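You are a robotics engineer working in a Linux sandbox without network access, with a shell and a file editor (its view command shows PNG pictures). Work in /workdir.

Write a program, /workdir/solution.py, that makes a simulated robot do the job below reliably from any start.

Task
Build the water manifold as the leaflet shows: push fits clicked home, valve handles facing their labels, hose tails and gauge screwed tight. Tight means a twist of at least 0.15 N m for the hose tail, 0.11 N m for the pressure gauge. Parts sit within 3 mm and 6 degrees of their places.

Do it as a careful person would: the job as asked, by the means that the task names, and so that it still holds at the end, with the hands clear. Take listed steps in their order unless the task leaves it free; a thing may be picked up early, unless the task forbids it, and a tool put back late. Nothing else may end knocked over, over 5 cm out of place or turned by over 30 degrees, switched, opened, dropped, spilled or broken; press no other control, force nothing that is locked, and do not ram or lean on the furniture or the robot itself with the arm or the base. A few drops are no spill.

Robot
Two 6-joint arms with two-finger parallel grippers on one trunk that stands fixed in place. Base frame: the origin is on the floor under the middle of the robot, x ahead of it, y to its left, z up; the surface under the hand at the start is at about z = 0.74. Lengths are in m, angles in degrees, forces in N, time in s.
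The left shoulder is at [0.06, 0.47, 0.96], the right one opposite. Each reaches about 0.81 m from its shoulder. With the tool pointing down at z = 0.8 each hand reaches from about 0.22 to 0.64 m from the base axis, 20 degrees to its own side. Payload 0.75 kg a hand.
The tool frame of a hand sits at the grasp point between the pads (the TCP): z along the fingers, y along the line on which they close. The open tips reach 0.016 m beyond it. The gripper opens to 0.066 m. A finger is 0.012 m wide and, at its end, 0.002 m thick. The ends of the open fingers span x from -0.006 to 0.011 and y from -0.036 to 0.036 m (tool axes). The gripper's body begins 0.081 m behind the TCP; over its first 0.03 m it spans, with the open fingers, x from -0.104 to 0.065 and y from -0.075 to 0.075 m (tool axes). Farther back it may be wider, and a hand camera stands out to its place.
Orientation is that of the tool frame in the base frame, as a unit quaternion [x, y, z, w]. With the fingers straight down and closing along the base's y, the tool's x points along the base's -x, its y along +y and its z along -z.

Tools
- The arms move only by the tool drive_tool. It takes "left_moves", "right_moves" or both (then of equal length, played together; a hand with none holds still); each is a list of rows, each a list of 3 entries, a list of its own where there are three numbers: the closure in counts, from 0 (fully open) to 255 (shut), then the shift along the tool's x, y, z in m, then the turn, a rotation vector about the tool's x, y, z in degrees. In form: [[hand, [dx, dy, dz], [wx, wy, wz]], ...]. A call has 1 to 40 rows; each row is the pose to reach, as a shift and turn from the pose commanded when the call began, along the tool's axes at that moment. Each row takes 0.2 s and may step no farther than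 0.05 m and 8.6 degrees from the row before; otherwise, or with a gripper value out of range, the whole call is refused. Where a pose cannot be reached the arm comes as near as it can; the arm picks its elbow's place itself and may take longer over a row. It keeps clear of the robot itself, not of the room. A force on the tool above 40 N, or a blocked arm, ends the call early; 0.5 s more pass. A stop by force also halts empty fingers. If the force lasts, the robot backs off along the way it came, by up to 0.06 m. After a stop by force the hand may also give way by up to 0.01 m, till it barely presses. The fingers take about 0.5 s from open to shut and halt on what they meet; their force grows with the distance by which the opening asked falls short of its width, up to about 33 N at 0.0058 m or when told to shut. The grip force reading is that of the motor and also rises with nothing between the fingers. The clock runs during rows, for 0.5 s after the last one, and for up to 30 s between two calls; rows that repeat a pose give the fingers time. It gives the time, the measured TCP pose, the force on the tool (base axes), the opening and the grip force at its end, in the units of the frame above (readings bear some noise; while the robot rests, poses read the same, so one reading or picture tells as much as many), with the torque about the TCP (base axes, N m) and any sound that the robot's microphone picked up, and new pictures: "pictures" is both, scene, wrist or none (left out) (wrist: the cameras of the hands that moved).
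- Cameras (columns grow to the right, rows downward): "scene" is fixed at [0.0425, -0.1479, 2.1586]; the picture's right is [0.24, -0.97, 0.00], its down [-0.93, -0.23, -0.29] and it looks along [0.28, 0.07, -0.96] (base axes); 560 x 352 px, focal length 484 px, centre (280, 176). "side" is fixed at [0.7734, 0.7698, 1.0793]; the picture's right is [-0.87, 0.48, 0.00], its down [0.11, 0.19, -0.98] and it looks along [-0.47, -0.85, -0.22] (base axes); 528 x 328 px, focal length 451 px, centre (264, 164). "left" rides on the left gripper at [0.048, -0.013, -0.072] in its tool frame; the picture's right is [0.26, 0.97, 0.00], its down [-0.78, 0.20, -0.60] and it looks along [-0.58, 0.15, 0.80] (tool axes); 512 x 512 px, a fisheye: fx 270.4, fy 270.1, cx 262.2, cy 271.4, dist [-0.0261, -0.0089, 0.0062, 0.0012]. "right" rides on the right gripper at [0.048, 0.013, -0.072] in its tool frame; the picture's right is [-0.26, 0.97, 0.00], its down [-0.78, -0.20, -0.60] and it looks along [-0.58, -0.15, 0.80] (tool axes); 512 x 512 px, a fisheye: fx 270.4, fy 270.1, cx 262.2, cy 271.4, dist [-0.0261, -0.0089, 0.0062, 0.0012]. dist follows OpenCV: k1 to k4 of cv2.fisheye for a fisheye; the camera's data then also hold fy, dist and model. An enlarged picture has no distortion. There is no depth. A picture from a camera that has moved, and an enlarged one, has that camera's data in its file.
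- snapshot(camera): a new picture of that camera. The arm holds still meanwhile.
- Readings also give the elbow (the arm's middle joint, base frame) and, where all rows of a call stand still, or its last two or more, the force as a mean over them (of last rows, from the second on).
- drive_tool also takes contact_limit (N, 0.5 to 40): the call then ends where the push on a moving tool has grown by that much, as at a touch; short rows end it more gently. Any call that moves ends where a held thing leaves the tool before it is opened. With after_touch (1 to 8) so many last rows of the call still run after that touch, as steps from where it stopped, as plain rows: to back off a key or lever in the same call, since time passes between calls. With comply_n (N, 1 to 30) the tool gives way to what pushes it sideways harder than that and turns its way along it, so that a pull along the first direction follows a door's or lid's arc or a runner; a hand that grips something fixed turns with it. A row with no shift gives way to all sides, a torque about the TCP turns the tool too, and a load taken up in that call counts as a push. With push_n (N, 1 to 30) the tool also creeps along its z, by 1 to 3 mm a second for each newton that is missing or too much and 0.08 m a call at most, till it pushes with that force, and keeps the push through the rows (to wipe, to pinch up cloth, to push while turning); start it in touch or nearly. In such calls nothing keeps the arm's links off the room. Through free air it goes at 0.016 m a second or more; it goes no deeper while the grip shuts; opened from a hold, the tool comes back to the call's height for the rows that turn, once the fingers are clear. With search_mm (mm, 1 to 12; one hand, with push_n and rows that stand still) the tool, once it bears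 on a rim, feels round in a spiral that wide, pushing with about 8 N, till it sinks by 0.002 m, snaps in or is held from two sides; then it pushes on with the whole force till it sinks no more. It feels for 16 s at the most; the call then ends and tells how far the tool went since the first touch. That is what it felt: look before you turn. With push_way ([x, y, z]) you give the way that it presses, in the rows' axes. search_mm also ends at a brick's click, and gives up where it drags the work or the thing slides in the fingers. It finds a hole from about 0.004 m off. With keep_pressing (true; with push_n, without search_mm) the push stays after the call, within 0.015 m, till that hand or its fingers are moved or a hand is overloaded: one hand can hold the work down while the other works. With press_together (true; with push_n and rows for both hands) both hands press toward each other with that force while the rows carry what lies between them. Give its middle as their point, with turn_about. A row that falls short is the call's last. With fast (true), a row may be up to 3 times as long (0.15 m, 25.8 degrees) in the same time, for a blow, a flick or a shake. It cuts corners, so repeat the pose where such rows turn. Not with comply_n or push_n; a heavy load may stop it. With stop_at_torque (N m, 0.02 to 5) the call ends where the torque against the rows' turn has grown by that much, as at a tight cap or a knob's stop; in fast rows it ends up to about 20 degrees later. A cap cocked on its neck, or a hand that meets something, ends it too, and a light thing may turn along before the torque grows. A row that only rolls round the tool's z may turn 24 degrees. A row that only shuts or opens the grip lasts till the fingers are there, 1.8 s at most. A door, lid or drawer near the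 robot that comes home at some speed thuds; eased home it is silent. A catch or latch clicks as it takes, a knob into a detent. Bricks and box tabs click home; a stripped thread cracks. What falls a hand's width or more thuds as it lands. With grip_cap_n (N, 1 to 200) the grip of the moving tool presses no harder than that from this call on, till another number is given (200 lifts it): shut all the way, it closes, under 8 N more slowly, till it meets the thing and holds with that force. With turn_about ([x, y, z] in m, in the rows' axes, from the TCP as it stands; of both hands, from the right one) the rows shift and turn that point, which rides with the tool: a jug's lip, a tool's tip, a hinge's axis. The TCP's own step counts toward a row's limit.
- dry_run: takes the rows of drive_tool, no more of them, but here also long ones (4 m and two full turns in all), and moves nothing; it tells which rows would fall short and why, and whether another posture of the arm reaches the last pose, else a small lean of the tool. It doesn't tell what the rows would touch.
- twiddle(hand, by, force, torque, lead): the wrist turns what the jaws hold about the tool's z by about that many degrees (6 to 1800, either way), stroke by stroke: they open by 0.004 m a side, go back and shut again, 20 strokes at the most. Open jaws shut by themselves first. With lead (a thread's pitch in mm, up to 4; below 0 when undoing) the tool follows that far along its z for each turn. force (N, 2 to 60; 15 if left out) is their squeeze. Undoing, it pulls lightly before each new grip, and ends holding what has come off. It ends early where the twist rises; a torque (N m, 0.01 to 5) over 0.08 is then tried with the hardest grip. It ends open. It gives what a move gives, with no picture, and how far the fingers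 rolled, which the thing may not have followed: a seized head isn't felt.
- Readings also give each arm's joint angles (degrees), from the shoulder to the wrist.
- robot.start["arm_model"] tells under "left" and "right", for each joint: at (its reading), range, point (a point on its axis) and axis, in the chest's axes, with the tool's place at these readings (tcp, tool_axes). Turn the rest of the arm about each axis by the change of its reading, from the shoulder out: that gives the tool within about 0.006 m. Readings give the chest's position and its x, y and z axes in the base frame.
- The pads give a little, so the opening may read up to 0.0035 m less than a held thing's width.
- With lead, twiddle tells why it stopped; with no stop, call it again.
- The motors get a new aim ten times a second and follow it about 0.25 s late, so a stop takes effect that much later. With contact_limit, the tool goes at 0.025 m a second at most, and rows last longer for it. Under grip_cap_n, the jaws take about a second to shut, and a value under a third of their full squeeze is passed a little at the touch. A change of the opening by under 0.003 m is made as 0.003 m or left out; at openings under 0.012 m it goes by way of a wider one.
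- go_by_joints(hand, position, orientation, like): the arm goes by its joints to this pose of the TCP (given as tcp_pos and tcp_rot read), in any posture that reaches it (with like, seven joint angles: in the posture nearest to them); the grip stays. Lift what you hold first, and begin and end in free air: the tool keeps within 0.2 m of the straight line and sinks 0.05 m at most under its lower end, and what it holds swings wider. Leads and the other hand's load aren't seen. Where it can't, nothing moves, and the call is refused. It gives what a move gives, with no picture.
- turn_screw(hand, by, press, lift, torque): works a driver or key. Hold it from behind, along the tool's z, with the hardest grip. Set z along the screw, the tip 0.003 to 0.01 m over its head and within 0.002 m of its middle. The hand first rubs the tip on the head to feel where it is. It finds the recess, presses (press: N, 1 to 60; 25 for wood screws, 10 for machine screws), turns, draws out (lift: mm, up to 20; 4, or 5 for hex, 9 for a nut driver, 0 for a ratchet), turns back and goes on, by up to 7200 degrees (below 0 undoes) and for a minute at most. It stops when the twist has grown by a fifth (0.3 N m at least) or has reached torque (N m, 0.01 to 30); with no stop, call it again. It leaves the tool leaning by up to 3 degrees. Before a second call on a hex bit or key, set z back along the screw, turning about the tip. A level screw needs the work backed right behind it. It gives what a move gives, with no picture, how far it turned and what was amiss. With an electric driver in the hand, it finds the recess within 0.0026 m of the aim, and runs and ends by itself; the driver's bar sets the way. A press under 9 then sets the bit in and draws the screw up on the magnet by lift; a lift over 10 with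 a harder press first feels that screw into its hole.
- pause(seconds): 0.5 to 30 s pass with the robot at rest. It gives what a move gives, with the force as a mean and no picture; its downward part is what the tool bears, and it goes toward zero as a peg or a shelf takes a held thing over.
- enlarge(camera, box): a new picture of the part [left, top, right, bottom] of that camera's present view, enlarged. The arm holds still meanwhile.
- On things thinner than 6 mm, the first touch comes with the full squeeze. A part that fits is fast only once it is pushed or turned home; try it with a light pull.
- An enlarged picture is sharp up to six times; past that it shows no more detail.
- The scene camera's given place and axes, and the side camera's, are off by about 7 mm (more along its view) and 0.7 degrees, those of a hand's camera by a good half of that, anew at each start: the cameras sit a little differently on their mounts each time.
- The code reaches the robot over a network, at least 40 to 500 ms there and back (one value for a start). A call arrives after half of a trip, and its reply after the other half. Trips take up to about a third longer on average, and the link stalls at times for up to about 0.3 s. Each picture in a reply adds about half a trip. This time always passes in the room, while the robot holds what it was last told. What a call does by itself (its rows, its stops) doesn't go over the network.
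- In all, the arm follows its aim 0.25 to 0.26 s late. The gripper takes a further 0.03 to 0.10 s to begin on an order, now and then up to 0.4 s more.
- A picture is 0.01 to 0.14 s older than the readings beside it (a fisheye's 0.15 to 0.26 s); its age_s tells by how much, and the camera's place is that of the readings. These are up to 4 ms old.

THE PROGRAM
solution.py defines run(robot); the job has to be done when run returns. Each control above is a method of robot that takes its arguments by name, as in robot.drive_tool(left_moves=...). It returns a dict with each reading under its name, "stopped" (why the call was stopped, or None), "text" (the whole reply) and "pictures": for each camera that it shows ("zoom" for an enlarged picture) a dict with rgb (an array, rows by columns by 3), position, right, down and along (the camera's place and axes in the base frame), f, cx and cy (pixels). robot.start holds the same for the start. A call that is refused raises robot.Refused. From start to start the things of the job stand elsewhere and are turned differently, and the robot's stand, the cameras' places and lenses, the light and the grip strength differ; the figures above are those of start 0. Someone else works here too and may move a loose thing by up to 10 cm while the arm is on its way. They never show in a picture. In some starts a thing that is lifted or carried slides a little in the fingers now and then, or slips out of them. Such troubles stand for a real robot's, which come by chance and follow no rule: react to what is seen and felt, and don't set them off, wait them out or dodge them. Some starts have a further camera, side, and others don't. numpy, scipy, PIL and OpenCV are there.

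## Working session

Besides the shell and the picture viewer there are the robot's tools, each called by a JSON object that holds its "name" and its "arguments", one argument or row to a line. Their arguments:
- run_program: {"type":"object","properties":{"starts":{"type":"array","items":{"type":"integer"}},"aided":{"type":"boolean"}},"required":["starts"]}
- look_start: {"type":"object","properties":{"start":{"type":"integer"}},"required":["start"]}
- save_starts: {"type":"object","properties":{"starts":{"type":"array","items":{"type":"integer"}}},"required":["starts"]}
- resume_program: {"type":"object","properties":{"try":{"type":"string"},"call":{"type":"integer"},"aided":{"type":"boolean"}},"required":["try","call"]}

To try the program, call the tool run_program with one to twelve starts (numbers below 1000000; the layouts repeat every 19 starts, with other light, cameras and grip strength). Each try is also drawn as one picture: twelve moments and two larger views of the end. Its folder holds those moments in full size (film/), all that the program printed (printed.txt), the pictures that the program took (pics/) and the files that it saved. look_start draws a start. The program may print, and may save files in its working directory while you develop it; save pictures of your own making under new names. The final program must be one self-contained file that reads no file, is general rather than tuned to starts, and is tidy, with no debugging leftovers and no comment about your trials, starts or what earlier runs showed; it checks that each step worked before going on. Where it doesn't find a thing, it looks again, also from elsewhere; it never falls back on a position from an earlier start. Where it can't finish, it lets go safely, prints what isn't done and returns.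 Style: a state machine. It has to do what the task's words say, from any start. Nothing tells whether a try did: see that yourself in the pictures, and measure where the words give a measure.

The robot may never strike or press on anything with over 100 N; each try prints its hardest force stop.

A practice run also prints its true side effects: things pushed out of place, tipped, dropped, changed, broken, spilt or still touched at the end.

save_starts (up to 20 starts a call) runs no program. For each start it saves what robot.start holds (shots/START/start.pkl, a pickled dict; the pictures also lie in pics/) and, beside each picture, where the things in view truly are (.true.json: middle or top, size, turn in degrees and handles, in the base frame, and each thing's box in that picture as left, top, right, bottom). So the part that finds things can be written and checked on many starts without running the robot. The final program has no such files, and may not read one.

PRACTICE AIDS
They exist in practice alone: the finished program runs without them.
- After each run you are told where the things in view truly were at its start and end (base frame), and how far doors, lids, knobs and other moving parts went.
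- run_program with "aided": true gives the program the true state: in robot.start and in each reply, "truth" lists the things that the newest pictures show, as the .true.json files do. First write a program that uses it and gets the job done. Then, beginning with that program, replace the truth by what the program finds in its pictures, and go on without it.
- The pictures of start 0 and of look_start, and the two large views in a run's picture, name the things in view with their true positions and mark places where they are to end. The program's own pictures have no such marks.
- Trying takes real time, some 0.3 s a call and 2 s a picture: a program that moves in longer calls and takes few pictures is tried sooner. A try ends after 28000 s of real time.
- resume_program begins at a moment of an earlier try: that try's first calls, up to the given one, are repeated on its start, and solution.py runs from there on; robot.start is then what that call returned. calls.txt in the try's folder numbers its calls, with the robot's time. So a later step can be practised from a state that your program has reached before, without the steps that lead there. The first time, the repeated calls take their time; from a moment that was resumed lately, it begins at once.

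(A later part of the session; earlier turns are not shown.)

```bash
cd /workdir && wc -l src/* && cat src/80_builder*
```

```text
   113 src/00_geometry.py
   159 src/10_shapes.py
   202 src/20_fitting.py
   241 src/30_models.py
   249 src/40_arm.py
   402 src/50_planning.py
   275 src/60_survey.py
   374 src/70_hands.py
   403 src/80_builder.py
  2418 total
# -------------------------------------------------------------------------- the state machine
Thread = collections.namedtuple('Thread', 'pitch turn force torque')
THREADS = {TAIL: Thread(1.9 * MM, 1130, 30, 0.17),      # its turn to the seat, the push and the twist to tighten with
           GAUGE: Thread(1.34 * MM, 1080, 20, 0.14)}
PUSHES = (6, 12, 18, 24, 28, 32, 35, 38)
HANDLE_LEAD = 3         # a valve is set this far ahead, since tightening its hose tail drags it back
WASHER_DROP = 6 * MM    # a washer's seat lies so deep that the fingers let it go this far above
MOST_TROUBLES, MOST_PICKS = 12, 16      # for one place in the manifold


class Slot:
    """A place in the manifold and its part: where that ends (goal), where the hand brings it (target),
    and where it stands before it is screwed down (perch)."""

    def __init__(self, kind, below=None, socket=0):
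        self.kind, self.below = kind, below
        top = below.goal @ shift(z=below.kind.length) if below else shift(*np.array([SOCKET_X, socket, SOCKET_TOP]) * MM)
        self.goal = top @ shift(z=-kind.seat)
        self.target = self.goal @ shift(z=WASHER_DROP * (kind is WASHER)) @ rz(HANDLE_LEAD * (kind in VALVES))
        thread = THREADS.get(kind)
        self.perch = shift(z=thread.pitch * thread.turn / 360 if thread else 0) @ self.goal
        self.part, self.done = None, False
        self.turned = self.troubles = self.picks = self.tries = 0

    @property
    def name(self):
        return self.kind.name + (f' on the {self.valve.kind.name}' if self.valve and self.valve is not self else '')

    @property
    def valve(self):
        return self if self.kind in VALVES else self.below and self.below.valve


def leaflet_steps():
    """The slots, grouped by the steps of the leaflet."""
    risers = [Slot(kind, socket=y) for kind, y in zip(RISERS + [ADAPTOR], SOCKET_Y)]
    valves = [Slot(kind, riser) for kind, riser in zip(VALVES, risers)]
    washers = [Slot(WASHER, valve) for valve in valves]
    tails = [Slot(TAIL, washer) for washer in reversed(washers)]
    return [risers, valves, washers, tails, [Slot(GAUGE, risers[-1])]]


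class Builder:
    """Each state is a method that does one thing, checks it and gives the next state.

    A state that goes wrong raises Trouble, which leads to the state recover."""

    def __init__(self, robot):
        self.robot = robot
        self.arms = [Arm(robot, side, shift(0.5, 0, TABLE_HEIGHT)) for side in SHOULDER]
        self.plan = Planner(self.arms)
        self.hands = Hands(robot, self.plan)
        self.steps = leaflet_steps()
        self.slots = [slot for step in self.steps for slot in step]
        self.slot, self.leg = self.slots[0], None
        self.arm = None             # the arm that stands before the slot
        self.stroke, self.stops = None, 0       # the grip to screw with, and how often in a row the twist has stopped it
        self.sightings = {}         # the board's pose in the frame of each fixed camera
        self.vetted = set()         # loose parts that can still be taken when their turn comes

    def run(self):
        state = self.start
        while state:
            log('##', state.__name__, self.slot.name)  #dev
            try:
                state = state()
            except (Trouble, self.robot.Refused, ValueError, IndexError) as trouble:
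                print(f'{self.slot.name}: {trouble}')
                log('TROUBLE', trouble if isinstance(trouble, Trouble) else traceback.format_exc())  #dev
                self.slot.troubles += 1
                state = self.recover if self.slot.troubles < MOST_TROUBLES + 3 else None
        undone = [slot.name for slot in self.slots if not slot.done]
        print('Not done: ' + ', '.join(undone) if undone else 'The manifold is built.')

    def loose(self):
        return [part for part in self.plan.parts if part.state == 'loose']

    def missing(self):
        """The kinds of the parts whose whereabouts are not known, one entry for each."""
        counts = collections.Counter(slot.kind for slot in self.slots)
        return list((counts - collections.Counter(part.kind for part in self.plan.parts)).elements())

    # ------------------------------------------------------------------------ finding things
    def start(self):
        for arm in self.arms:
            arm.go(PARKED)
        return self.survey

    def survey(self):
        """Finds the board, the leaflet and the loose parts with a fixed camera."""
        self.hands.park(*self.arms)
        for camera in (name for name in ('scene', 'side') if name in self.robot.start['pictures']):
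            view = View(self.robot.snapshot(camera=camera)['pictures'][camera])
            seen = find_board(view)
            if seen is not None:
                break
        else:
            raise Trouble('the board is not seen')
        sharp = stitched_view(self.robot, camera, view, seen)
        seen = refine([sharp], BOARD, seen, spread(2, 0.2), [(TABLE, seen)], pitch=6).T
        self.follow_board(camera, level_board(view, seen))
        evidence = Evidence(sharp, seen, [(self.hands.fixed() + TRIM, seen)] + self.hands.scenery(seen, *self.loose()))
        leaflet = evidence.leaflet()
        self.plan.leaflet = [box((0, 30), (-215, 215), (-10, 305)).moved(leaflet)]
        evidence.explain([cuboid(*LEAFLET, 'paper')], leaflet)
        for part in self.loose():
            if part.middle[2] > 0.06 or evidence.hides(part.kind, part.T) > 0.35 or evidence.cover(part.kind, part.T) > 0.4:
                evidence.explain(part.solids, part.T)
            else:
                self.plan.parts.remove(part)
        self.plan.parts += evidence.parts(self.missing(), self.plan.mirages)
        log('survey', len(self.plan.parts), 'missing', [kind.name for kind in self.missing()])  #dev
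        return self.calibrate if any(arm.mount is None for arm in self.arms) else self.choose

    def follow_board(self, camera, board):
        """Lets the arms know where the board is, or how it has slid since this camera last saw it."""
        slide = inv(self.sightings.get(camera, board)) @ board
        log('board', board[:2, 3].round(3), show(slide))  #dev
        for arm in self.arms:
            arm.board = arm.board @ slide if self.sightings else board
            arm.cov[6:, 6:] += np.diag(untwist(slide) ** 2)
        self.sightings[camera] = board

    def calibrate(self):
        """Each arm looks at the board from three sides."""
        for arm, side in zip(self.arms, (1, -1)):
            for target, azimuth, lean in (((-0.07, 0.18, 0.02), -20, 15), ((0.01, 0.08, 0.06), -10, 45),
                                          ((-0.03, 0.15, 0.02), -70, 30)):
                self.hands.go_and_look([arm], np.multiply(target, (1, side, 1)), azimuth * side, lean, 0.16)
            log('calibrated', arm.side, arm.offsets.round(2))  #dev
            if arm.mount is None:
                raise Trouble(f'the {arm.side} hand cannot look at the board')
        return self.choose

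    def search(self):
        """Looks over the board through the hands' cameras for a part that the fixed camera does not show."""
        spots = list(itertools.product((0.11, -0.13), (0.12, -0.12, 0.35, -0.35)))
        for x, y in spots[::-1 if self.slot.troubles % 2 else 1]:
            arm, view = self.hands.go_and_look(self.arms, (x, y, 0.02), 0, 10, 0.2)
            if arm:
                self.plan.parts += self.hands.evidence(arm, view).parts(self.missing())
                if any(part.kind is self.slot.kind for part in self.loose()):
                    return self.choose
        self.slot.troubles += 3
        raise Trouble('it is nowhere to be seen')

    # ------------------------------------------------------------------------------ deciding
    def choose(self):
        """Picks the next place in the leaflet's order, and the next leg of a part's way to it."""
        step = next((step for step in self.steps if not all(slot.done for slot in step)), [])
        slots = [slot for slot in step if not slot.done and slot.troubles < MOST_TROUBLES and slot.picks < MOST_PICKS]
        if not slots:
            return self.finish
        self.slot = slot = min(slots, key=lambda slot: slot.troubles // 3)
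        self.arm = None
        if slot.part:
            return self.check_fit
        parts = sorted((p for p in self.loose() if p.kind is slot.kind), key=lambda p: norm(p.middle - slot.goal[:3, 3]))
        if not parts:
            return self.search
        self.leg = self.early_leg() or self.next_leg(parts) or self.clearing_leg(parts)
        if not self.leg:
            self.plan.parts.remove(parts[0])
            raise Trouble('there is no way to take it')
        log('== leg', self.leg.part.kind.name, round(self.leg.cost, 1), self.leg.arm.side, self.leg.place is slot.target, (self.leg.part.middle * 1000).round(), (self.leg.place[:3, 3] * 1000).round())  #dev
        return self.pick

    def next_leg(self, parts):
        legs = []
        for part in parts:
            legs.append(self.plan.route(part, self.slot.target))
            if legs[-1].cost < 5:
                break
        best = min(legs, key=lambda leg: leg.cost)
        return best if best.arm else None

    def last_slot(self, kind):
        return [slot for slot in self.slots if slot.kind is kind and not slot.part][-1]

    def early_leg(self):
        """Moves a part out from where the growing manifold would shut it in."""
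        for part in self.loose():
            if part not in self.vetted and part.kind is not self.slot.kind:
                self.vetted.add(part)
                slot = self.last_slot(part.kind)
                later = [b.moved(s.goal) for s in self.slots[:self.slots.index(slot)] if not s.part for b in s.kind.blocks]
                now = self.plan.obstacles(part)
                then = self.plan.least_pick_cost(part, now + later)
                if then > 4.5 and then > self.plan.least_pick_cost(part, now) + 1.5:
                    leg = self.plan.route(part, slot.target, later=later)
                    if leg.arm:
                        self.vetted.remove(part)
                        return leg
        return None

    def clearing_leg(self, parts):
        """Moves another loose part out of the way of one that is wanted."""
        for part in parts:
            near = sorted((p for p in self.loose() if p is not part and norm(p.middle - part.middle) < 0.2),
                          key=lambda p: norm(p.middle - part.middle))
            zone = [drum(0, 25, 90).moved(shift(*part.middle[:2]))]
            for spared in [[p] for p in near] + [near] * (len(near) > 1):
                if self.plan.route(part, self.slot.target, spared).arm:
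                    for other in spared:
                        leg = self.plan.route(other, self.last_slot(other.kind).target, later=zone)
                        if leg.arm:
                            return leg
        return None

    # ------------------------------------------------------------------------- moving a part
    def pick(self):
        _, part, self.arm, place = self.leg
        self.slot.picks += 1
        if not self.hands.pick(self.arm, part, place, place is self.slot.target):
            return self.choose
        if place is not self.slot.target:
            return self.set_down
        return self.drop_in if part.kind is WASHER else self.fit

    def set_down(self):
        self.hands.set_down(self.arm, self.leg.place)
        return self.choose

    def fit(self):
        """Pushes the held part home till it snaps, or stands it on its thread."""
        hands, arm, slot, kind, part = self.hands, self.arm, self.slot, self.slot.kind, self.leg.part
        thread, carrier = THREADS.get(kind), (slot.valve if kind is TAIL else slot.below)
        for nudge in (0, 1.5 * MM, -1.5 * MM):
            place, aside, opening = hands.offer(arm, slot.target, kind.seat, carrier and carrier.part)
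            mouth = shift(*aside + nudge * unit(place[:2, 3] - arm.camera()[:2, 3])) @ place
            hands.enter(arm, mouth, kind.seat, 0.003 if kind is GAUGE else 0.007)
            arm.heard = ''
            for force in PUSHES if thread is None else (2, 4, 6):
                inside = hands.height(arm, place) < kind.seat - 0.004
                if 'snap' in arm.heard or (force > 24 and not inside):
                    break
                hands.push(arm, place if inside else mouth, force)
            hands.ease(arm)
            height = hands.height(arm, place)
            state(arm, hands, place, 'eased')  #dev
            if 'snap' in arm.heard if thread is None else height < kind.seat - 2.5 * MM:
                slot.part, slot.turned = part, 0
                hands.let_go(arm, opening, 'laid' if thread else 'fast')
                part.T = upright_to(part.T, slot.perch)
                return self.check_fit
            arm.line(lifted(place) @ inv(hands.in_hand), pace=0.004)
            if kind is RISERS[0] and height < 0.004:        # its band is so near its middle that its ends look alike
                hands.in_hand, part.tried = kind.reversed(hands.in_hand), True
                raise Trouble('it does not snap in with this end')
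        raise Trouble('it does not go home')

    def drop_in(self):
        """Lets the held washer go in the valve's mouth, with the fingers just clear of the rim."""
        hands, arm, slot = self.hands, self.arm, self.slot
        height = min(WASHER_DROP + np.array([-1.5, 0, 1.5, 3]) * MM, key=lambda h: h / MM + self.plan.placing(
            arm, hands.held, hands.in_hand, hands.width, shift(z=h) @ slot.goal, True)[0])
        place, aside, opening = hands.offer(arm, shift(z=height) @ slot.goal, WASHER.seat - height, slot.below.part)
        hands.enter(arm, shift(*aside) @ place, WASHER.seat - height, WASHER.seat - height)
        arm.settle(hands.in_hand[:3, 3], place[:3, 3] + np.r_[aside, 0], 0.8 * MM, 3)
        state(arm, hands, shift(*aside) @ place, 'dropping')  #dev
        slot.part = hands.held
        hands.let_go(arm, opening, 'laid')
        slot.part.T = slot.goal
        return self.check_fit

    def check_fit(self):
        """Makes sure by a picture that the part stands in its place, and leads on to what it still needs."""
        slot, part = self.slot, self.slot.part
        T = self.inspect()
        if T is None and part.state == 'fast' and slot.troubles % 3 < 2:
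            raise Trouble('it is not seen in its place')
        off = np.inf if T is None else norm(apply(T, part.kind.middle) - part.middle)
        if off > (0.0035 if part.kind is WASHER else 0.006) or angle_between(T[:3, 2], [0, 0, 1]) > 10:
            slot.part, part.state = None, 'loose'
            if T is None:
                self.plan.parts.remove(part)
            else:
                part.T = T
            raise Trouble('it does not sit in its place')
        part.T = upright_to(T, part.T)
        if slot.kind in VALVES:
            return self.turn_valve
        if slot.kind in THREADS:
            return self.take_thread
        slot.done = True
        return self.choose

    def inspect(self):
        """Measures the slot's part from where the arm is and, if in doubt, from in front; gives its pose or None."""
        slot, part = self.slot, self.slot.part
        T, sure = self.hands.see_standing(self.arm, part, slot.goal) if self.arm else (None, False)
        if T is not None and not part.kind.is_round and not sure:
            angle = heading(T[:3, 0])
            sure = abs(angle) > 20 and abs(wrap(angle - heading(part.T[:3, 0]))) < 15
        if T is None or not (sure or part.kind.is_round):
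            arm, _ = self.hands.go_and_look(self.arms, part.middle, 25 * (slot.troubles % 3 - 1) * bool(slot.troubles), 50, 0.08)
            T = self.hands.see_standing(arm, part, slot.goal)[0] if arm else T
        return T

    # ---------------------------------------------------------------------------- turning it
    def turn_valve(self):
        """Turns a valve on its riser, unless its handle was just seen to face its label."""
        slot, part = self.slot, self.slot.part
        bare = not any(other.part for other in self.slots if other.valve is slot and other.kind is TAIL)
        angle = wrap(HANDLE_LEAD * bare - heading(part.T[:3, 0]))
        if abs(angle) < (2 if bare else min(2.5 + slot.tries / 2, 5)):
            slot.done, slot.tries = True, 0
            return self.choose
        slot.tries += 1
        if slot.tries % 8 == 0:
            raise Trouble('its handle does not face its label')
        stroke = self.hands.take_standing(part, angle)
        part.T, self.arm = part.T @ rz(self.hands.wrench_on(stroke, part.kind, stroke.angle, 2)[0]), stroke.arm
        self.hands.withdraw(stroke.arm, stroke.opening)
        return self.check_fit

    def take_thread(self):
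        """Puts a hand around the part that stands on its thread."""
        self.stroke, self.stops = self.hands.take_standing(self.slot.part, -THREADS[self.slot.kind].turn), 0
        self.arm = self.stroke.arm
        return self.screw

    def screw(self):
        """Makes a quick stroke, as long as the thread runs free."""
        free = THREADS[self.slot.kind].turn - 20 - self.slot.turned
        if free < 5 or self.stops:
            return self.tighten
        self.twist(free, force=9, stop_at_torque=0.14)
        return self.screw

    def tighten(self):
        """Makes a slow stroke, till the twist has stopped several in a row.

        Bearing down on the part keeps the push fit below it from turning along."""
        thread = THREADS[self.slot.kind]
        past = self.slot.turned - thread.turn
        if self.stops >= (2 if past > -10 else 4) or past > 300:
            self.hands.withdraw(self.arm, self.stroke.opening)
            return self.check_tight
        angle, pace = (10, 0.7) if self.stops or past > 20 else (58, 1.5)
        self.twist(angle, force=thread.force + 5 * (past > 20), pace=pace,
                   stop_at_torque=float(thread.torque * np.interp(past, (10, 80), (1, 0.89))))
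        return self.tighten

    def twist(self, angle, **options):
        """Screws the part on by up to that angle, and swings the open hand back."""
        slot, part, stroke = self.slot, self.slot.part, self.stroke
        turned, stopped = self.hands.wrench_on(stroke, part.kind, max(stroke.angle, -angle), **options)
        self.stops = (self.stops if turned > -12 else 0) + 1 if stopped else 0
        slot.turned -= turned
        sunk = shift(z=max(turned / 360 * THREADS[part.kind].pitch, slot.goal[2, 3] - part.T[2, 3]))
        part.T, self.stroke = sunk @ part.T, stroke._replace(axis=sunk @ stroke.axis, tool=sunk @ stroke.tool)
        if 'truth' in self.robot.start and slot.turned > 900:  #dev
            self.hands.swing(self.stroke, turned, 0, pictures='wrist')  #dev
            return tell(stroke.arm, part, f'total {slot.turned:.0f}')  #dev
        self.hands.swing(self.stroke, turned, 0)

    def check_tight(self):
        """Makes sure that the part has gone down its thread; valves that may have been turned are looked at anew."""
        slot, part, thread = self.slot, self.slot.part, THREADS[self.slot.kind]
        for valve in [slot.valve] if slot.valve else self.steps[1]:
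            valve.done = False
        T = self.inspect()
        if T is None:
            raise Trouble('it is not seen in its place')
        if T[2, 3] - slot.goal[2, 3] > 0.8 * thread.pitch * thread.turn / 360:
            slot.turned, part.T = 0, upright_to(part.T, slot.perch)
            raise Trouble('its thread does not take')
        if not self.stops:
            slot.turned = thread.turn
            raise Trouble('it does not get tight')
        part.T, part.state, slot.done = slot.goal, 'fast', True
        return self.choose

    # ------------------------------------------------------------------- trouble, and the end
    def recover(self):
        """Puts a held part back and frees the hand, so that everything can be looked at anew."""
        hands = self.hands
        self.plan.regret()
        for arm in (arm for arm in self.arms if np.abs(arm.q - PARKED).max() > 5):
            part = hands.held
            if part and arm.opening > hands.width / 2:
                try:
                    hands.put_back(arm)
                    continue
                except Trouble as trouble:
                    print(f'The {part.kind.name} could not be put back: {trouble}')
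            if hands.held:
                hands.held = None
                self.plan.parts.remove(part)
            arm.grip(min(arm.opening + 0.008, WIDEST), 200, hold=1)
            if clearance(arm.tool()[None], arm.opening, SUPPORTS + self.plan.obstacles())[0] < 0.015:
                away = backed_off(arm.tool())
                if np.isfinite(joint_cost(arm.joints(away))):
                    arm.line(away, pace=0.014)
        return self.survey if self.slot.troubles <= MOST_TROUBLES else self.choose

    def finish(self):
        self.hands.park(*self.arms)


def run(robot):
    Builder(robot).run()
```

```bash
cd /workdir && cat src/70_hands*
```

```text
# ------------------------------------------------------------------------------------ looking
PARKED = np.array([84.0, -40, 128, 0, 88, 0])
LEAST_SHARE, GOOD_SHARE = 0.35, 0.6         # of a part's edges, for it to count as seen, and as seen beyond doubt


class Eyes:
    """Measures through the cameras of the hands, and keeps track of what a hand holds."""

    def __init__(self, robot, plan):
        self.robot, self.plan, self.arms = robot, plan, plan.arms
        self.held = self.in_hand = None     # the part in a hand, and its pose in the tool's frame

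    def find_mount(self, arm):
        """Where the hand camera really sits, from where it sees the open finger tips.

        The brighter of two pictures, pixel by pixel, leaves little but the fingers dark."""
        picture = dict(arm.grip(WIDEST, 200, hold=1, pictures='wrist')['pictures'][arm.side])
        if self.robot.start[arm.side + '_opening'] > WIDEST - MM and arm.side in self.robot.start['pictures']:
            picture['rgb'] = np.maximum(picture['rgb'], self.robot.start['pictures'][arm.side]['rgb'])
        view = View(picture)
        stated = inv(view.stated) @ forward(arm.side, arm.q)
        tips = finger_solids(WIDEST, FINGER[:2], 0)
        starts = [search([view], tips, shift(z=k * 0.006) @ stated, spread(3, 0.1, inv(stated))) for k in range(-2, 3)]
        fits = [refine([view], tips, stated, spread(4, 0.3, inv(stated)), start=start) for start in starts]
        arm.mount = max(fits, key=lambda fit: fit.share).T
        log('mount', arm.side, [round(fit.share, 2) for fit in fits], show(inv(stated) @ arm.mount))  #dev

    def fixed(self, *spared):
        """The solids of the board, with the bodies of the parts that are fast on it."""
        return BOARD + [p.solids[0].moved(p.T) for p in self.plan.parts if p.state == 'fast' and p not in spared]

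    def scenery(self, seen, *spared):
        """What a camera that sees the board at that pose may see besides the fixed solids."""
        parts = [p for p in self.plan.parts if p not in spared and p is not self.held]
        return [(TABLE, seen)] + [(p.solids[p.state == 'fast':], seen @ p.T) for p in parts]

    def around(self, arm, *spared):
        """The same for a hand's camera, with the fingers and what they hold."""
        bodies = self.scenery(inv(arm.camera()), *spared) + [(finger_solids(arm.opening), arm.mount)]
        if self.held and self.held not in spared:
            bodies.append((self.held.solids, arm.mount @ self.in_hand))
        return bodies

    def evidence(self, arm, view, *spared):
        seen = inv(arm.camera())
        evidence = Evidence(view, seen, [(self.fixed(*spared) + TRIM, seen)] + self.around(arm, *spared), arm.tint)
        arm.tint = evidence.tint
        return evidence

    def fit(self, arm, view, part, T, doubt):
        """Fits a part that is expected at T on the board; gives its pose there and the fit."""
        seen = inv(arm.camera())
        fit = align([view], part.solids, seen @ T, doubt, self.around(arm, part) + [(self.fixed(part), seen)])
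        return arm.camera() @ fit.T, fit

    def look(self, arm):
        """Takes a picture once the arm is at rest, and corrects the arm's calibration by the board in it."""
        if arm.side not in arm.reply.get('pictures', {}):
            arm.send([arm.command] * 2, pictures='wrist')
        view = View(arm.reply['pictures'][arm.side])
        doubt = 2 * arm.board_doubt() + spread(1.5, 0.5, arm.tool())
        at_hand = adjoint(inv(arm.tool())) @ doubt @ adjoint(inv(arm.tool())).T
        unsure = np.trace(at_hand[:3, :3]) > (4.5 * MM) ** 2
        for method in (refine, align)[int(unsure):]:
            fit = method([view], self.fixed(), inv(arm.camera()), doubt, self.around(arm))
            log('    look', arm.side, method.__name__, round(fit.share, 2), round(fit.count), show(inv(arm.tool()) @ arm.camera() @ fit.T @ arm.tool()))  #dev
            if fit.share > 0.55 and fit.count > 60:
                arm.calibrate(fit)
                break
        return view

    def close_up(self, arm, view, points, margin):
        """An enlarged picture of some points on the board, with a margin around them."""
        seen = apply(inv(arm.camera()), np.reshape(points, (-1, 3)))
        uv, reach = view.project(seen), view.f * margin / norm(seen, axis=1)[:, None]
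        low, high = (uv - reach).min(0), (uv + reach).max(0)
        half = np.clip((high - low).max() / 2, 45, 150)
        corner = np.clip((low + high) / 2 - half, 0, view.size - 2 * half)
        box = np.r_[corner, corner + 2 * half].round().astype(int).tolist()
        return View(self.robot.enlarge(camera=arm.side, box=box)['pictures']['zoom'])

    def locate(self, arm, part):
        """Corrects a resting part's pose by a close look, or forgets the part if it is not there."""
        kind, view = part.kind, self.look(arm)
        for _ in range(3):
            before = part.middle
            close = self.evidence(arm, self.close_up(arm, view, before, kind.size + 0.015), part)
            guesses = [part.T, *part.others] + [kind.reversed(part.T)] * (kind.family == 'riser')
            poses, share = close.judge(kind, [guesses], 4)
            log('locate', kind.name, close.table, round(close.cover(kind, poses[0]), 2), show(inv(shift(*before)) @ poses[0] @ inv(part.T) @ shift(*before)))  #dev
            if share < GOOD_SHARE:
                options = [close.measure(kind, close.scan(kind, seed)) for seed in close.seeds(kind)[:2]]
                poses, share = close.judge(kind, [[poses[0]] + [found[0] for found, _ in options]], 2)
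                log('  again', close.table, round(close.cover(kind, poses[0]), 2), show(inv(shift(*before)) @ poses[0] @ inv(part.T) @ shift(*before)))  #dev
            note_fit(self, arm, close.view, part, part.T, poses[0], share)  #dev
            if share < LEAST_SHARE or close.cover(kind, poses[0]) < 0.05:
                break
            swapped = part.tried and poses[0][:3, 2] @ part.T[:3, 2] < 0
            part.T, part.others = kind.reversed(poses[0]) if swapped else poses[0], ()
            tell(arm, part)  #dev
            if norm(part.middle - before) < 0.008:
                return
        self.plan.parts.remove(part)
        self.plan.mirages.append(part)
        raise Trouble(f'the {kind.name} is not where it was seen')

    def see_held(self, arm, view, mm, degrees):
        """Measures how the held part sits between the fingers; it may have slid there."""
        part, T = self.held, arm.tool() @ self.in_hand
        close, fits = self.close_up(arm, view, apply(T, part.kind.corners), 0.008), []
        for mm, degrees, discount in ((mm, degrees, 0), (6, 14, 0.06)):
            doubt = spread([mm, 0.5, mm], [1, degrees, 1], inv(self.in_hand))
            found, fit = self.fit(arm, close, part, T, doubt + spread(0, [0, 0, degrees * (not part.kind.is_round)]))
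            log('held', part.kind.name, round(fit.share, 2), round(fit.count), show(inv(arm.tool()) @ found @ inv(self.in_hand)))  #dev
            fits.append((fit.share - discount, found))
            if fit.share > GOOD_SHARE + 0.1:
                break
        share, found = max(fits, key=lambda option: option[0])
        note_fit(self, arm, close, part, T, found, share)  #dev
        if share < LEAST_SHARE:
            raise Trouble(f'the {part.kind.name} is not seen in the hand')
        self.in_hand = inv(arm.tool()) @ found

    def see_manifold(self, arm, view, point, reach=0.03):
        """How far from its nominal place this arm now finds a point of the manifold, and the close-up of it."""
        close = self.close_up(arm, view, point, reach)
        doubt = arm.board_doubt() + spread(0.7, 0.1, shift(*point))
        fit = refine([view, close], self.fixed(), inv(arm.camera()), doubt, self.around(arm), reaches=(6, 3))
        log('    shift', round(fit.share, 2), round(fit.count), ((apply(arm.camera() @ fit.T, point) - point) * 1000).round(1))  #dev
        if fit.share < LEAST_SHARE:
            raise Trouble('the manifold is not where it was seen')
        return shift(*apply(arm.camera() @ fit.T, point) - point), close

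    def see_standing(self, arm, part, goal):
        """Measures a part that stands in or near its place; gives its pose and whether it showed beyond doubt."""
        kind = part.kind
        moved, close = self.see_manifold(arm, self.look(arm), part.middle, kind.size + 0.008)
        T = moved @ upright_to(part.T, shift(*goal[:2, 3], part.T[2, 3]))
        if not kind.is_round:
            evidence = self.evidence(arm, close, part)
            T = T @ rz(max(np.arange(-180, 180, 6.0), key=lambda a: evidence.handle(kind, T @ rz(a)) - abs(a) / 400))
        options = [self.fit(arm, close, part, T, spread([1, 1, 2.5], [1.5, 1.5, 5]))]
        if kind is WASHER and options[0][1].share < GOOD_SHARE:
            options += [self.fit(arm, close, part, T @ rz(a) @ WEDGED, spread(1.5, 8, shift(*kind.middle)))
                        for a in AZIMUTHS[::3]]
        found, fit = max(options, key=lambda option: option[1].share + 0.1 * (option is options[0]))
        sure = fit.share > 0.55
        if not kind.is_round:
            sure = sure and fit.cov[5, 5] < rad(0.5) ** 2 and evidence.handle(kind, found) > 0.1
        log('  standing', kind.name, [round(o[1].share, 2) for o in options], sure, 0 if kind.is_round else round(evidence.handle(kind, found), 2), show(inv(goal) @ inv(moved) @ found), deg(np.sqrt(fit.cov[5, 5])).round(2))  #dev
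        note_fit(self, arm, close, part, T, found, fit.share)  #dev
        tell(arm, part)  #dev
        return (inv(moved) @ found, sure) if fit.share > LEAST_SHARE else (None, False)


# ----------------------------------------------------------------------------------- handling
Stroke = collections.namedtuple('Stroke', 'arm axis tool width opening angle')


class Hands(Eyes):
    """Moves the arms among the parts, and the parts with them."""

    def __init__(self, robot, plan):
        super().__init__(robot, plan)
        self.width = self.taken_at = None   # of the grip on the held part

    def travel(self, arm, q):
        """Takes an arm to joint angles by a free path, with the other arm out of the way."""
        if not np.isfinite(q).all():
            raise Trouble(f'the {arm.side} arm cannot reach there')
        if q is not PARKED:
            self.park(*(other for other in self.arms if other is not arm))
        for stop in self.plan.path(arm, q, [part_spheres(self.held.kind, self.in_hand)] if self.held else []):
            if self.held:
                arm.glide(stop)
            else:
                arm.go(stop)

    def park(self, *arms):
        for arm in arms:
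            if np.abs(arm.q - PARKED).max() > 5:
                self.travel(arm, PARKED)

    def go_and_look(self, arms, target, azimuth, lean, distance):
        """Points the best placed of the arms' cameras at a target; gives that arm and its view."""
        views = [self.plan.viewpoint(arm, target, azimuth, lean, distance) for arm in arms]
        (cost, q), arm = min(zip(views, arms), key=lambda option: option[0][0])
        if np.isinf(cost):
            return None, None
        self.travel(arm, q)
        if arm.mount is None:
            self.find_mount(arm)
        return arm, self.look(arm)

    def approach(self, arm, tool, q, opening):
        """Brings the open fingers before a grip."""
        self.travel(arm, arm.joints(backed_off(tool), q[4] < 0))
        arm.grip(opening, 200, hold=1, pictures='wrist')

    @staticmethod
    def reach(arm, tool):
        """Moves the open fingers in around a part."""
        arm.line(tool @ shift(z=-0.03))
        arm.line(tool, pace=0.005, wrench=np.zeros(6), contact_limit=20)
        if norm(arm.tool()[:3, 3] - tool[:3, 3]) > 0.007:
            raise Trouble(f'something is in the way of the {arm.side} hand')
        miss = arm.settle(np.zeros(3), tool[:3, 3], 1.2 * MM, 0 if arm.reply['stopped'] else 2)
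        log('   reach miss', (miss * 1000).round(1), 'lean', angle_between(tool[:3, 2], [0, 0, -1]).round(), arm.q.round())  #dev

    @staticmethod
    def clasp(arm, kind, width):
        """Shuts the fingers on a part."""
        arm.grip(0, kind.squeeze, hold=1)
        if not -0.007 < arm.opening - width < 0.003:
            raise Trouble(f'the fingers did not close on the {kind.name}')

    @staticmethod
    def withdraw(arm, opening):
        """Opens the fingers and backs away along them."""
        arm.grip(opening, 200, hold=1)
        arm.line(backed_off(arm.tool()), pace=0.014, hold=2, pictures='wrist')

    def pick(self, arm, part, place, fitting):
        """Takes a part with a grip that suits the place it is bound for, and lifts it.

        Gives False if a close look shows that it lies otherwise, so that there is no such grip."""
        kind, near = part.kind, None
        for _ in range(5):
            grip = self.plan.grip(arm, part, place, fitting, near)
            if grip is None:
                return False
            tool, q, self.width, opening = grip
            if near is not None and np.abs(q - near).max() < 20:
                break
            self.approach(arm, tool, q, opening)
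            self.locate(arm, part)
            near = q
        else:
            raise Trouble(f'the {kind.name} looks different from each side')
        if abs(arm.opening - opening) > 2 * MM:
            arm.grip(opening)
        self.reach(arm, tool)
        self.clasp(arm, kind, self.width)
        log('pick', kind.name, arm.side, 'width', self.width, arm.opening, arm.reply[arm.side + '_finger_force'])  #dev
        self.held, self.in_hand, self.taken_at, part.state = part, inv(tool) @ part.T, (tool, q), 'held'
        if kind is WASHER:
            across, squash = self.in_hand[1, :3] * [1, 1, 0], 1 - (arm.opening + 0.5 * MM) / self.width
            part.solids = [WASHER.solids[0].moved(pose(np.eye(3) - squash * np.outer(across, across), (0, 0, 0)))]
        arm.line(lifted(arm.tool()), pace=0.015, hold=2, pictures='wrist')
        self.see_held(arm, self.look(arm), 3, 6)
        return True

    def carry(self, arm, place, height, fitting=False):
        """Brings the held part over a place; gives the tool's pose there and how wide to open."""
        cost, tool, q, opening = self.plan.placing(arm, self.held, self.in_hand, self.width, place, fitting)
        if np.isinf(cost):
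            raise Trouble(f'the {self.held.kind.name} cannot be held at its place')
        self.travel(arm, arm.joints(lifted(tool), q[4] < 0))
        arm.line(shift(z=height) @ tool, hold=2, pictures='wrist')
        return tool, opening

    def let_go(self, arm, opening, state):
        part = self.held
        part.T, part.state, part.solids, self.held = arm.tool() @ self.in_hand, state, part.kind.solids, None
        self.withdraw(arm, opening)

    def lower(self, arm, T, opening):
        """Lets the held part down till it rests at T, and leaves it there."""
        part, low = self.held, shift(z=-0.3 * MM) @ T
        arm.line(low @ inv(self.in_hand), pace=0.005)
        miss = arm.settle(self.in_hand[:3, 3], low[:3, 3], MM, 2)
        log('set down', (miss * 1000).round(1), arm.force.round(1))  #dev
        self.let_go(arm, opening, 'loose')
        part.T = T

    def set_down(self, arm, place):
        part = self.held
        tool, opening = self.carry(arm, place, 0.015)
        self.see_held(arm, self.look(arm), 1.5, 3)
        self.lower(arm, upright_to(tool @ self.in_hand, place), opening)
        self.locate(arm, part)

    def put_back(self, arm):
        """Returns the held part to where it was taken."""
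        tool, q = self.taken_at
        self.travel(arm, arm.joints(lifted(tool), q[4] < 0))
        corners = apply(tool @ self.in_hand, self.held.kind.corners)
        rise = np.clip((ground(corners[:, :2], -2 * MM) - corners[:, 2]).max(), 0, 0.02)
        self.lower(arm, shift(z=rise) @ tool @ self.in_hand, open_width(self.width, FINGER_GAPS[1]))

    def offer(self, arm, goal, height, carrier):
        """Holds the part over the mouth of its place, which lies so high over the goal and may be a carrier's.

        Gives the part's pose at the goal as this arm finds it, the mouth's offset and how wide to open there."""
        tool, opening = self.carry(arm, goal, height + 0.008, True)
        view = self.look(arm)
        self.see_held(arm, view, 1.5, 3)
        moved, close = self.see_manifold(arm, view, goal[:3, 3] + [0, 0, height - 0.012])
        aside = np.zeros(2)
        if carrier:
            socket = inv(carrier.T) @ shift(*carrier.T[:2, 3], SOCKET_TOP * MM)
            found, fit = self.fit(arm, close, carrier, moved @ carrier.T, spread(0.3, [1, 1, 0.5], socket))
            aside = (apply(found @ inv(carrier.T), carrier.mouth) - apply(moved, carrier.mouth))[:2] * (fit.share > 0.5)
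            log('    carrier', round(fit.share, 2), (aside * 1000).round(1))  #dev
        return upright_to(tool @ self.in_hand, moved @ goal), aside, opening

    def enter(self, arm, place, height, depth):
        """Lines the held part up so high over a place, and lowers it by the depth."""
        arm.line(shift(z=height + 0.003) @ place @ inv(self.in_hand), pace=0.004)
        arm.settle(self.in_hand[:3, 3], place[:3, 3] + [0, 0, height + 0.002], 0.8 * MM, 3)
        state(arm, self, place, 'offered')  #dev
        arm.line(shift(z=height - depth) @ place @ inv(self.in_hand), pace=0.003)
        state(arm, self, place, 'lowered')  #dev

    def height(self, arm, place):
        return (arm.tool() @ self.in_hand)[2, 3] - place[2, 3]

    @staticmethod
    def bearing_down(arm, axis, force):
        """The wrench about the TCP of a push down an upright axis."""
        return np.r_[0, 0, -force, np.cross(axis[:3, 3] - arm.tool()[:3, 3], [0, 0, -force])]

    def push(self, arm, place, force):
        """Pushes the held part a step down toward its place, with about that force."""
        tool = shift(z=self.height(arm, place) - 0.003) @ place @ inv(self.in_hand)
        arm.follow([arm.joints(tool)], hold=1, wrench=self.bearing_down(arm, place, force))
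        state(arm, self, place, f'push {force}')  #dev
        if arm.opening < self.width / 2:
            raise Trouble(f'the {self.held.kind.name} slipped out of the fingers')

    @staticmethod
    def ease(arm):
        """Takes the push off, and leaves the hand where it is."""
        arm.way *= 0.3
        arm.follow([arm.q], wrench=np.zeros(6))

    def take_standing(self, part, angle):
        """Puts open fingers around a part on the manifold, to turn it by the angle or a part of it."""
        stroke = self.plan.stroke(part, angle)
        if stroke is None:
            raise Trouble(f'no grip to turn the {part.kind.name}')
        arm, tool, q, width, opening, angle = stroke
        self.approach(arm, tool, q, opening)
        moved = self.see_manifold(arm, self.look(arm), part.middle - [0, 0, 0.012])[0]
        self.reach(arm, moved @ tool)
        log('  stroke', arm.side, 'width', width, 'angle', round(angle, 1))  #dev
        return Stroke(arm, moved @ part.T, moved @ tool, width, opening, angle)

    @staticmethod
    def swing(stroke, start, end, pace=6.5, **options):
        """Turns the hand about the stroke's axis from one angle to another; gives the angle reached."""
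        arm, axis, tool = stroke[:3]
        angles = np.linspace(start, end, int(abs(end - start) / pace) + 2)[1:]
        arm.follow(arm.joints(axis @ rz(angles) @ inv(axis) @ tool), **options)
        middle = (start + end) / 2
        return middle + wrap(heading((arm.tool() @ inv(tool))[:3, 0]) - middle)

    def wrench_on(self, stroke, kind, angle, force, **options):
        """Grips, bears down, turns and lets go; gives the angle turned and whether the twist stopped the turn."""
        arm = stroke.arm
        self.clasp(arm, kind, stroke.width)
        for share in (0.5, 1) if force > 10 else ():
            stroke = stroke._replace(tool=shift(z=-0.5 * MM) @ stroke.tool)
            self.swing(stroke, 0, 0, hold=1, wrench=self.bearing_down(arm, stroke.axis, share * force))
        before = arm.torque[2], arm.force[2]  #dev
        turned = self.swing(stroke, 0, angle, wrench=self.bearing_down(arm, stroke.axis, force), **options)
        stopped = arm.reply['stopped']
        log(f'  turned {turned:.1f} of {angle:.1f} F{force} {bool(stopped)} tz {before[0]:.2f} {arm.torque[2]:.2f} Fz {before[1]:.0f} {arm.force[2]:.0f}', show(inv(stroke.axis @ rz(turned)) @ arm.tool() @ inv(stroke.tool) @ stroke.axis), arm.opening)  #dev
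        if stopped and 'torque' not in stopped:
            raise Trouble(f'the {arm.side} arm was {stopped}')
        if not stopped:
            self.ease(arm)
        arm.grip(stroke.opening, 200, hold=1)
        return turned, bool(stopped)
```

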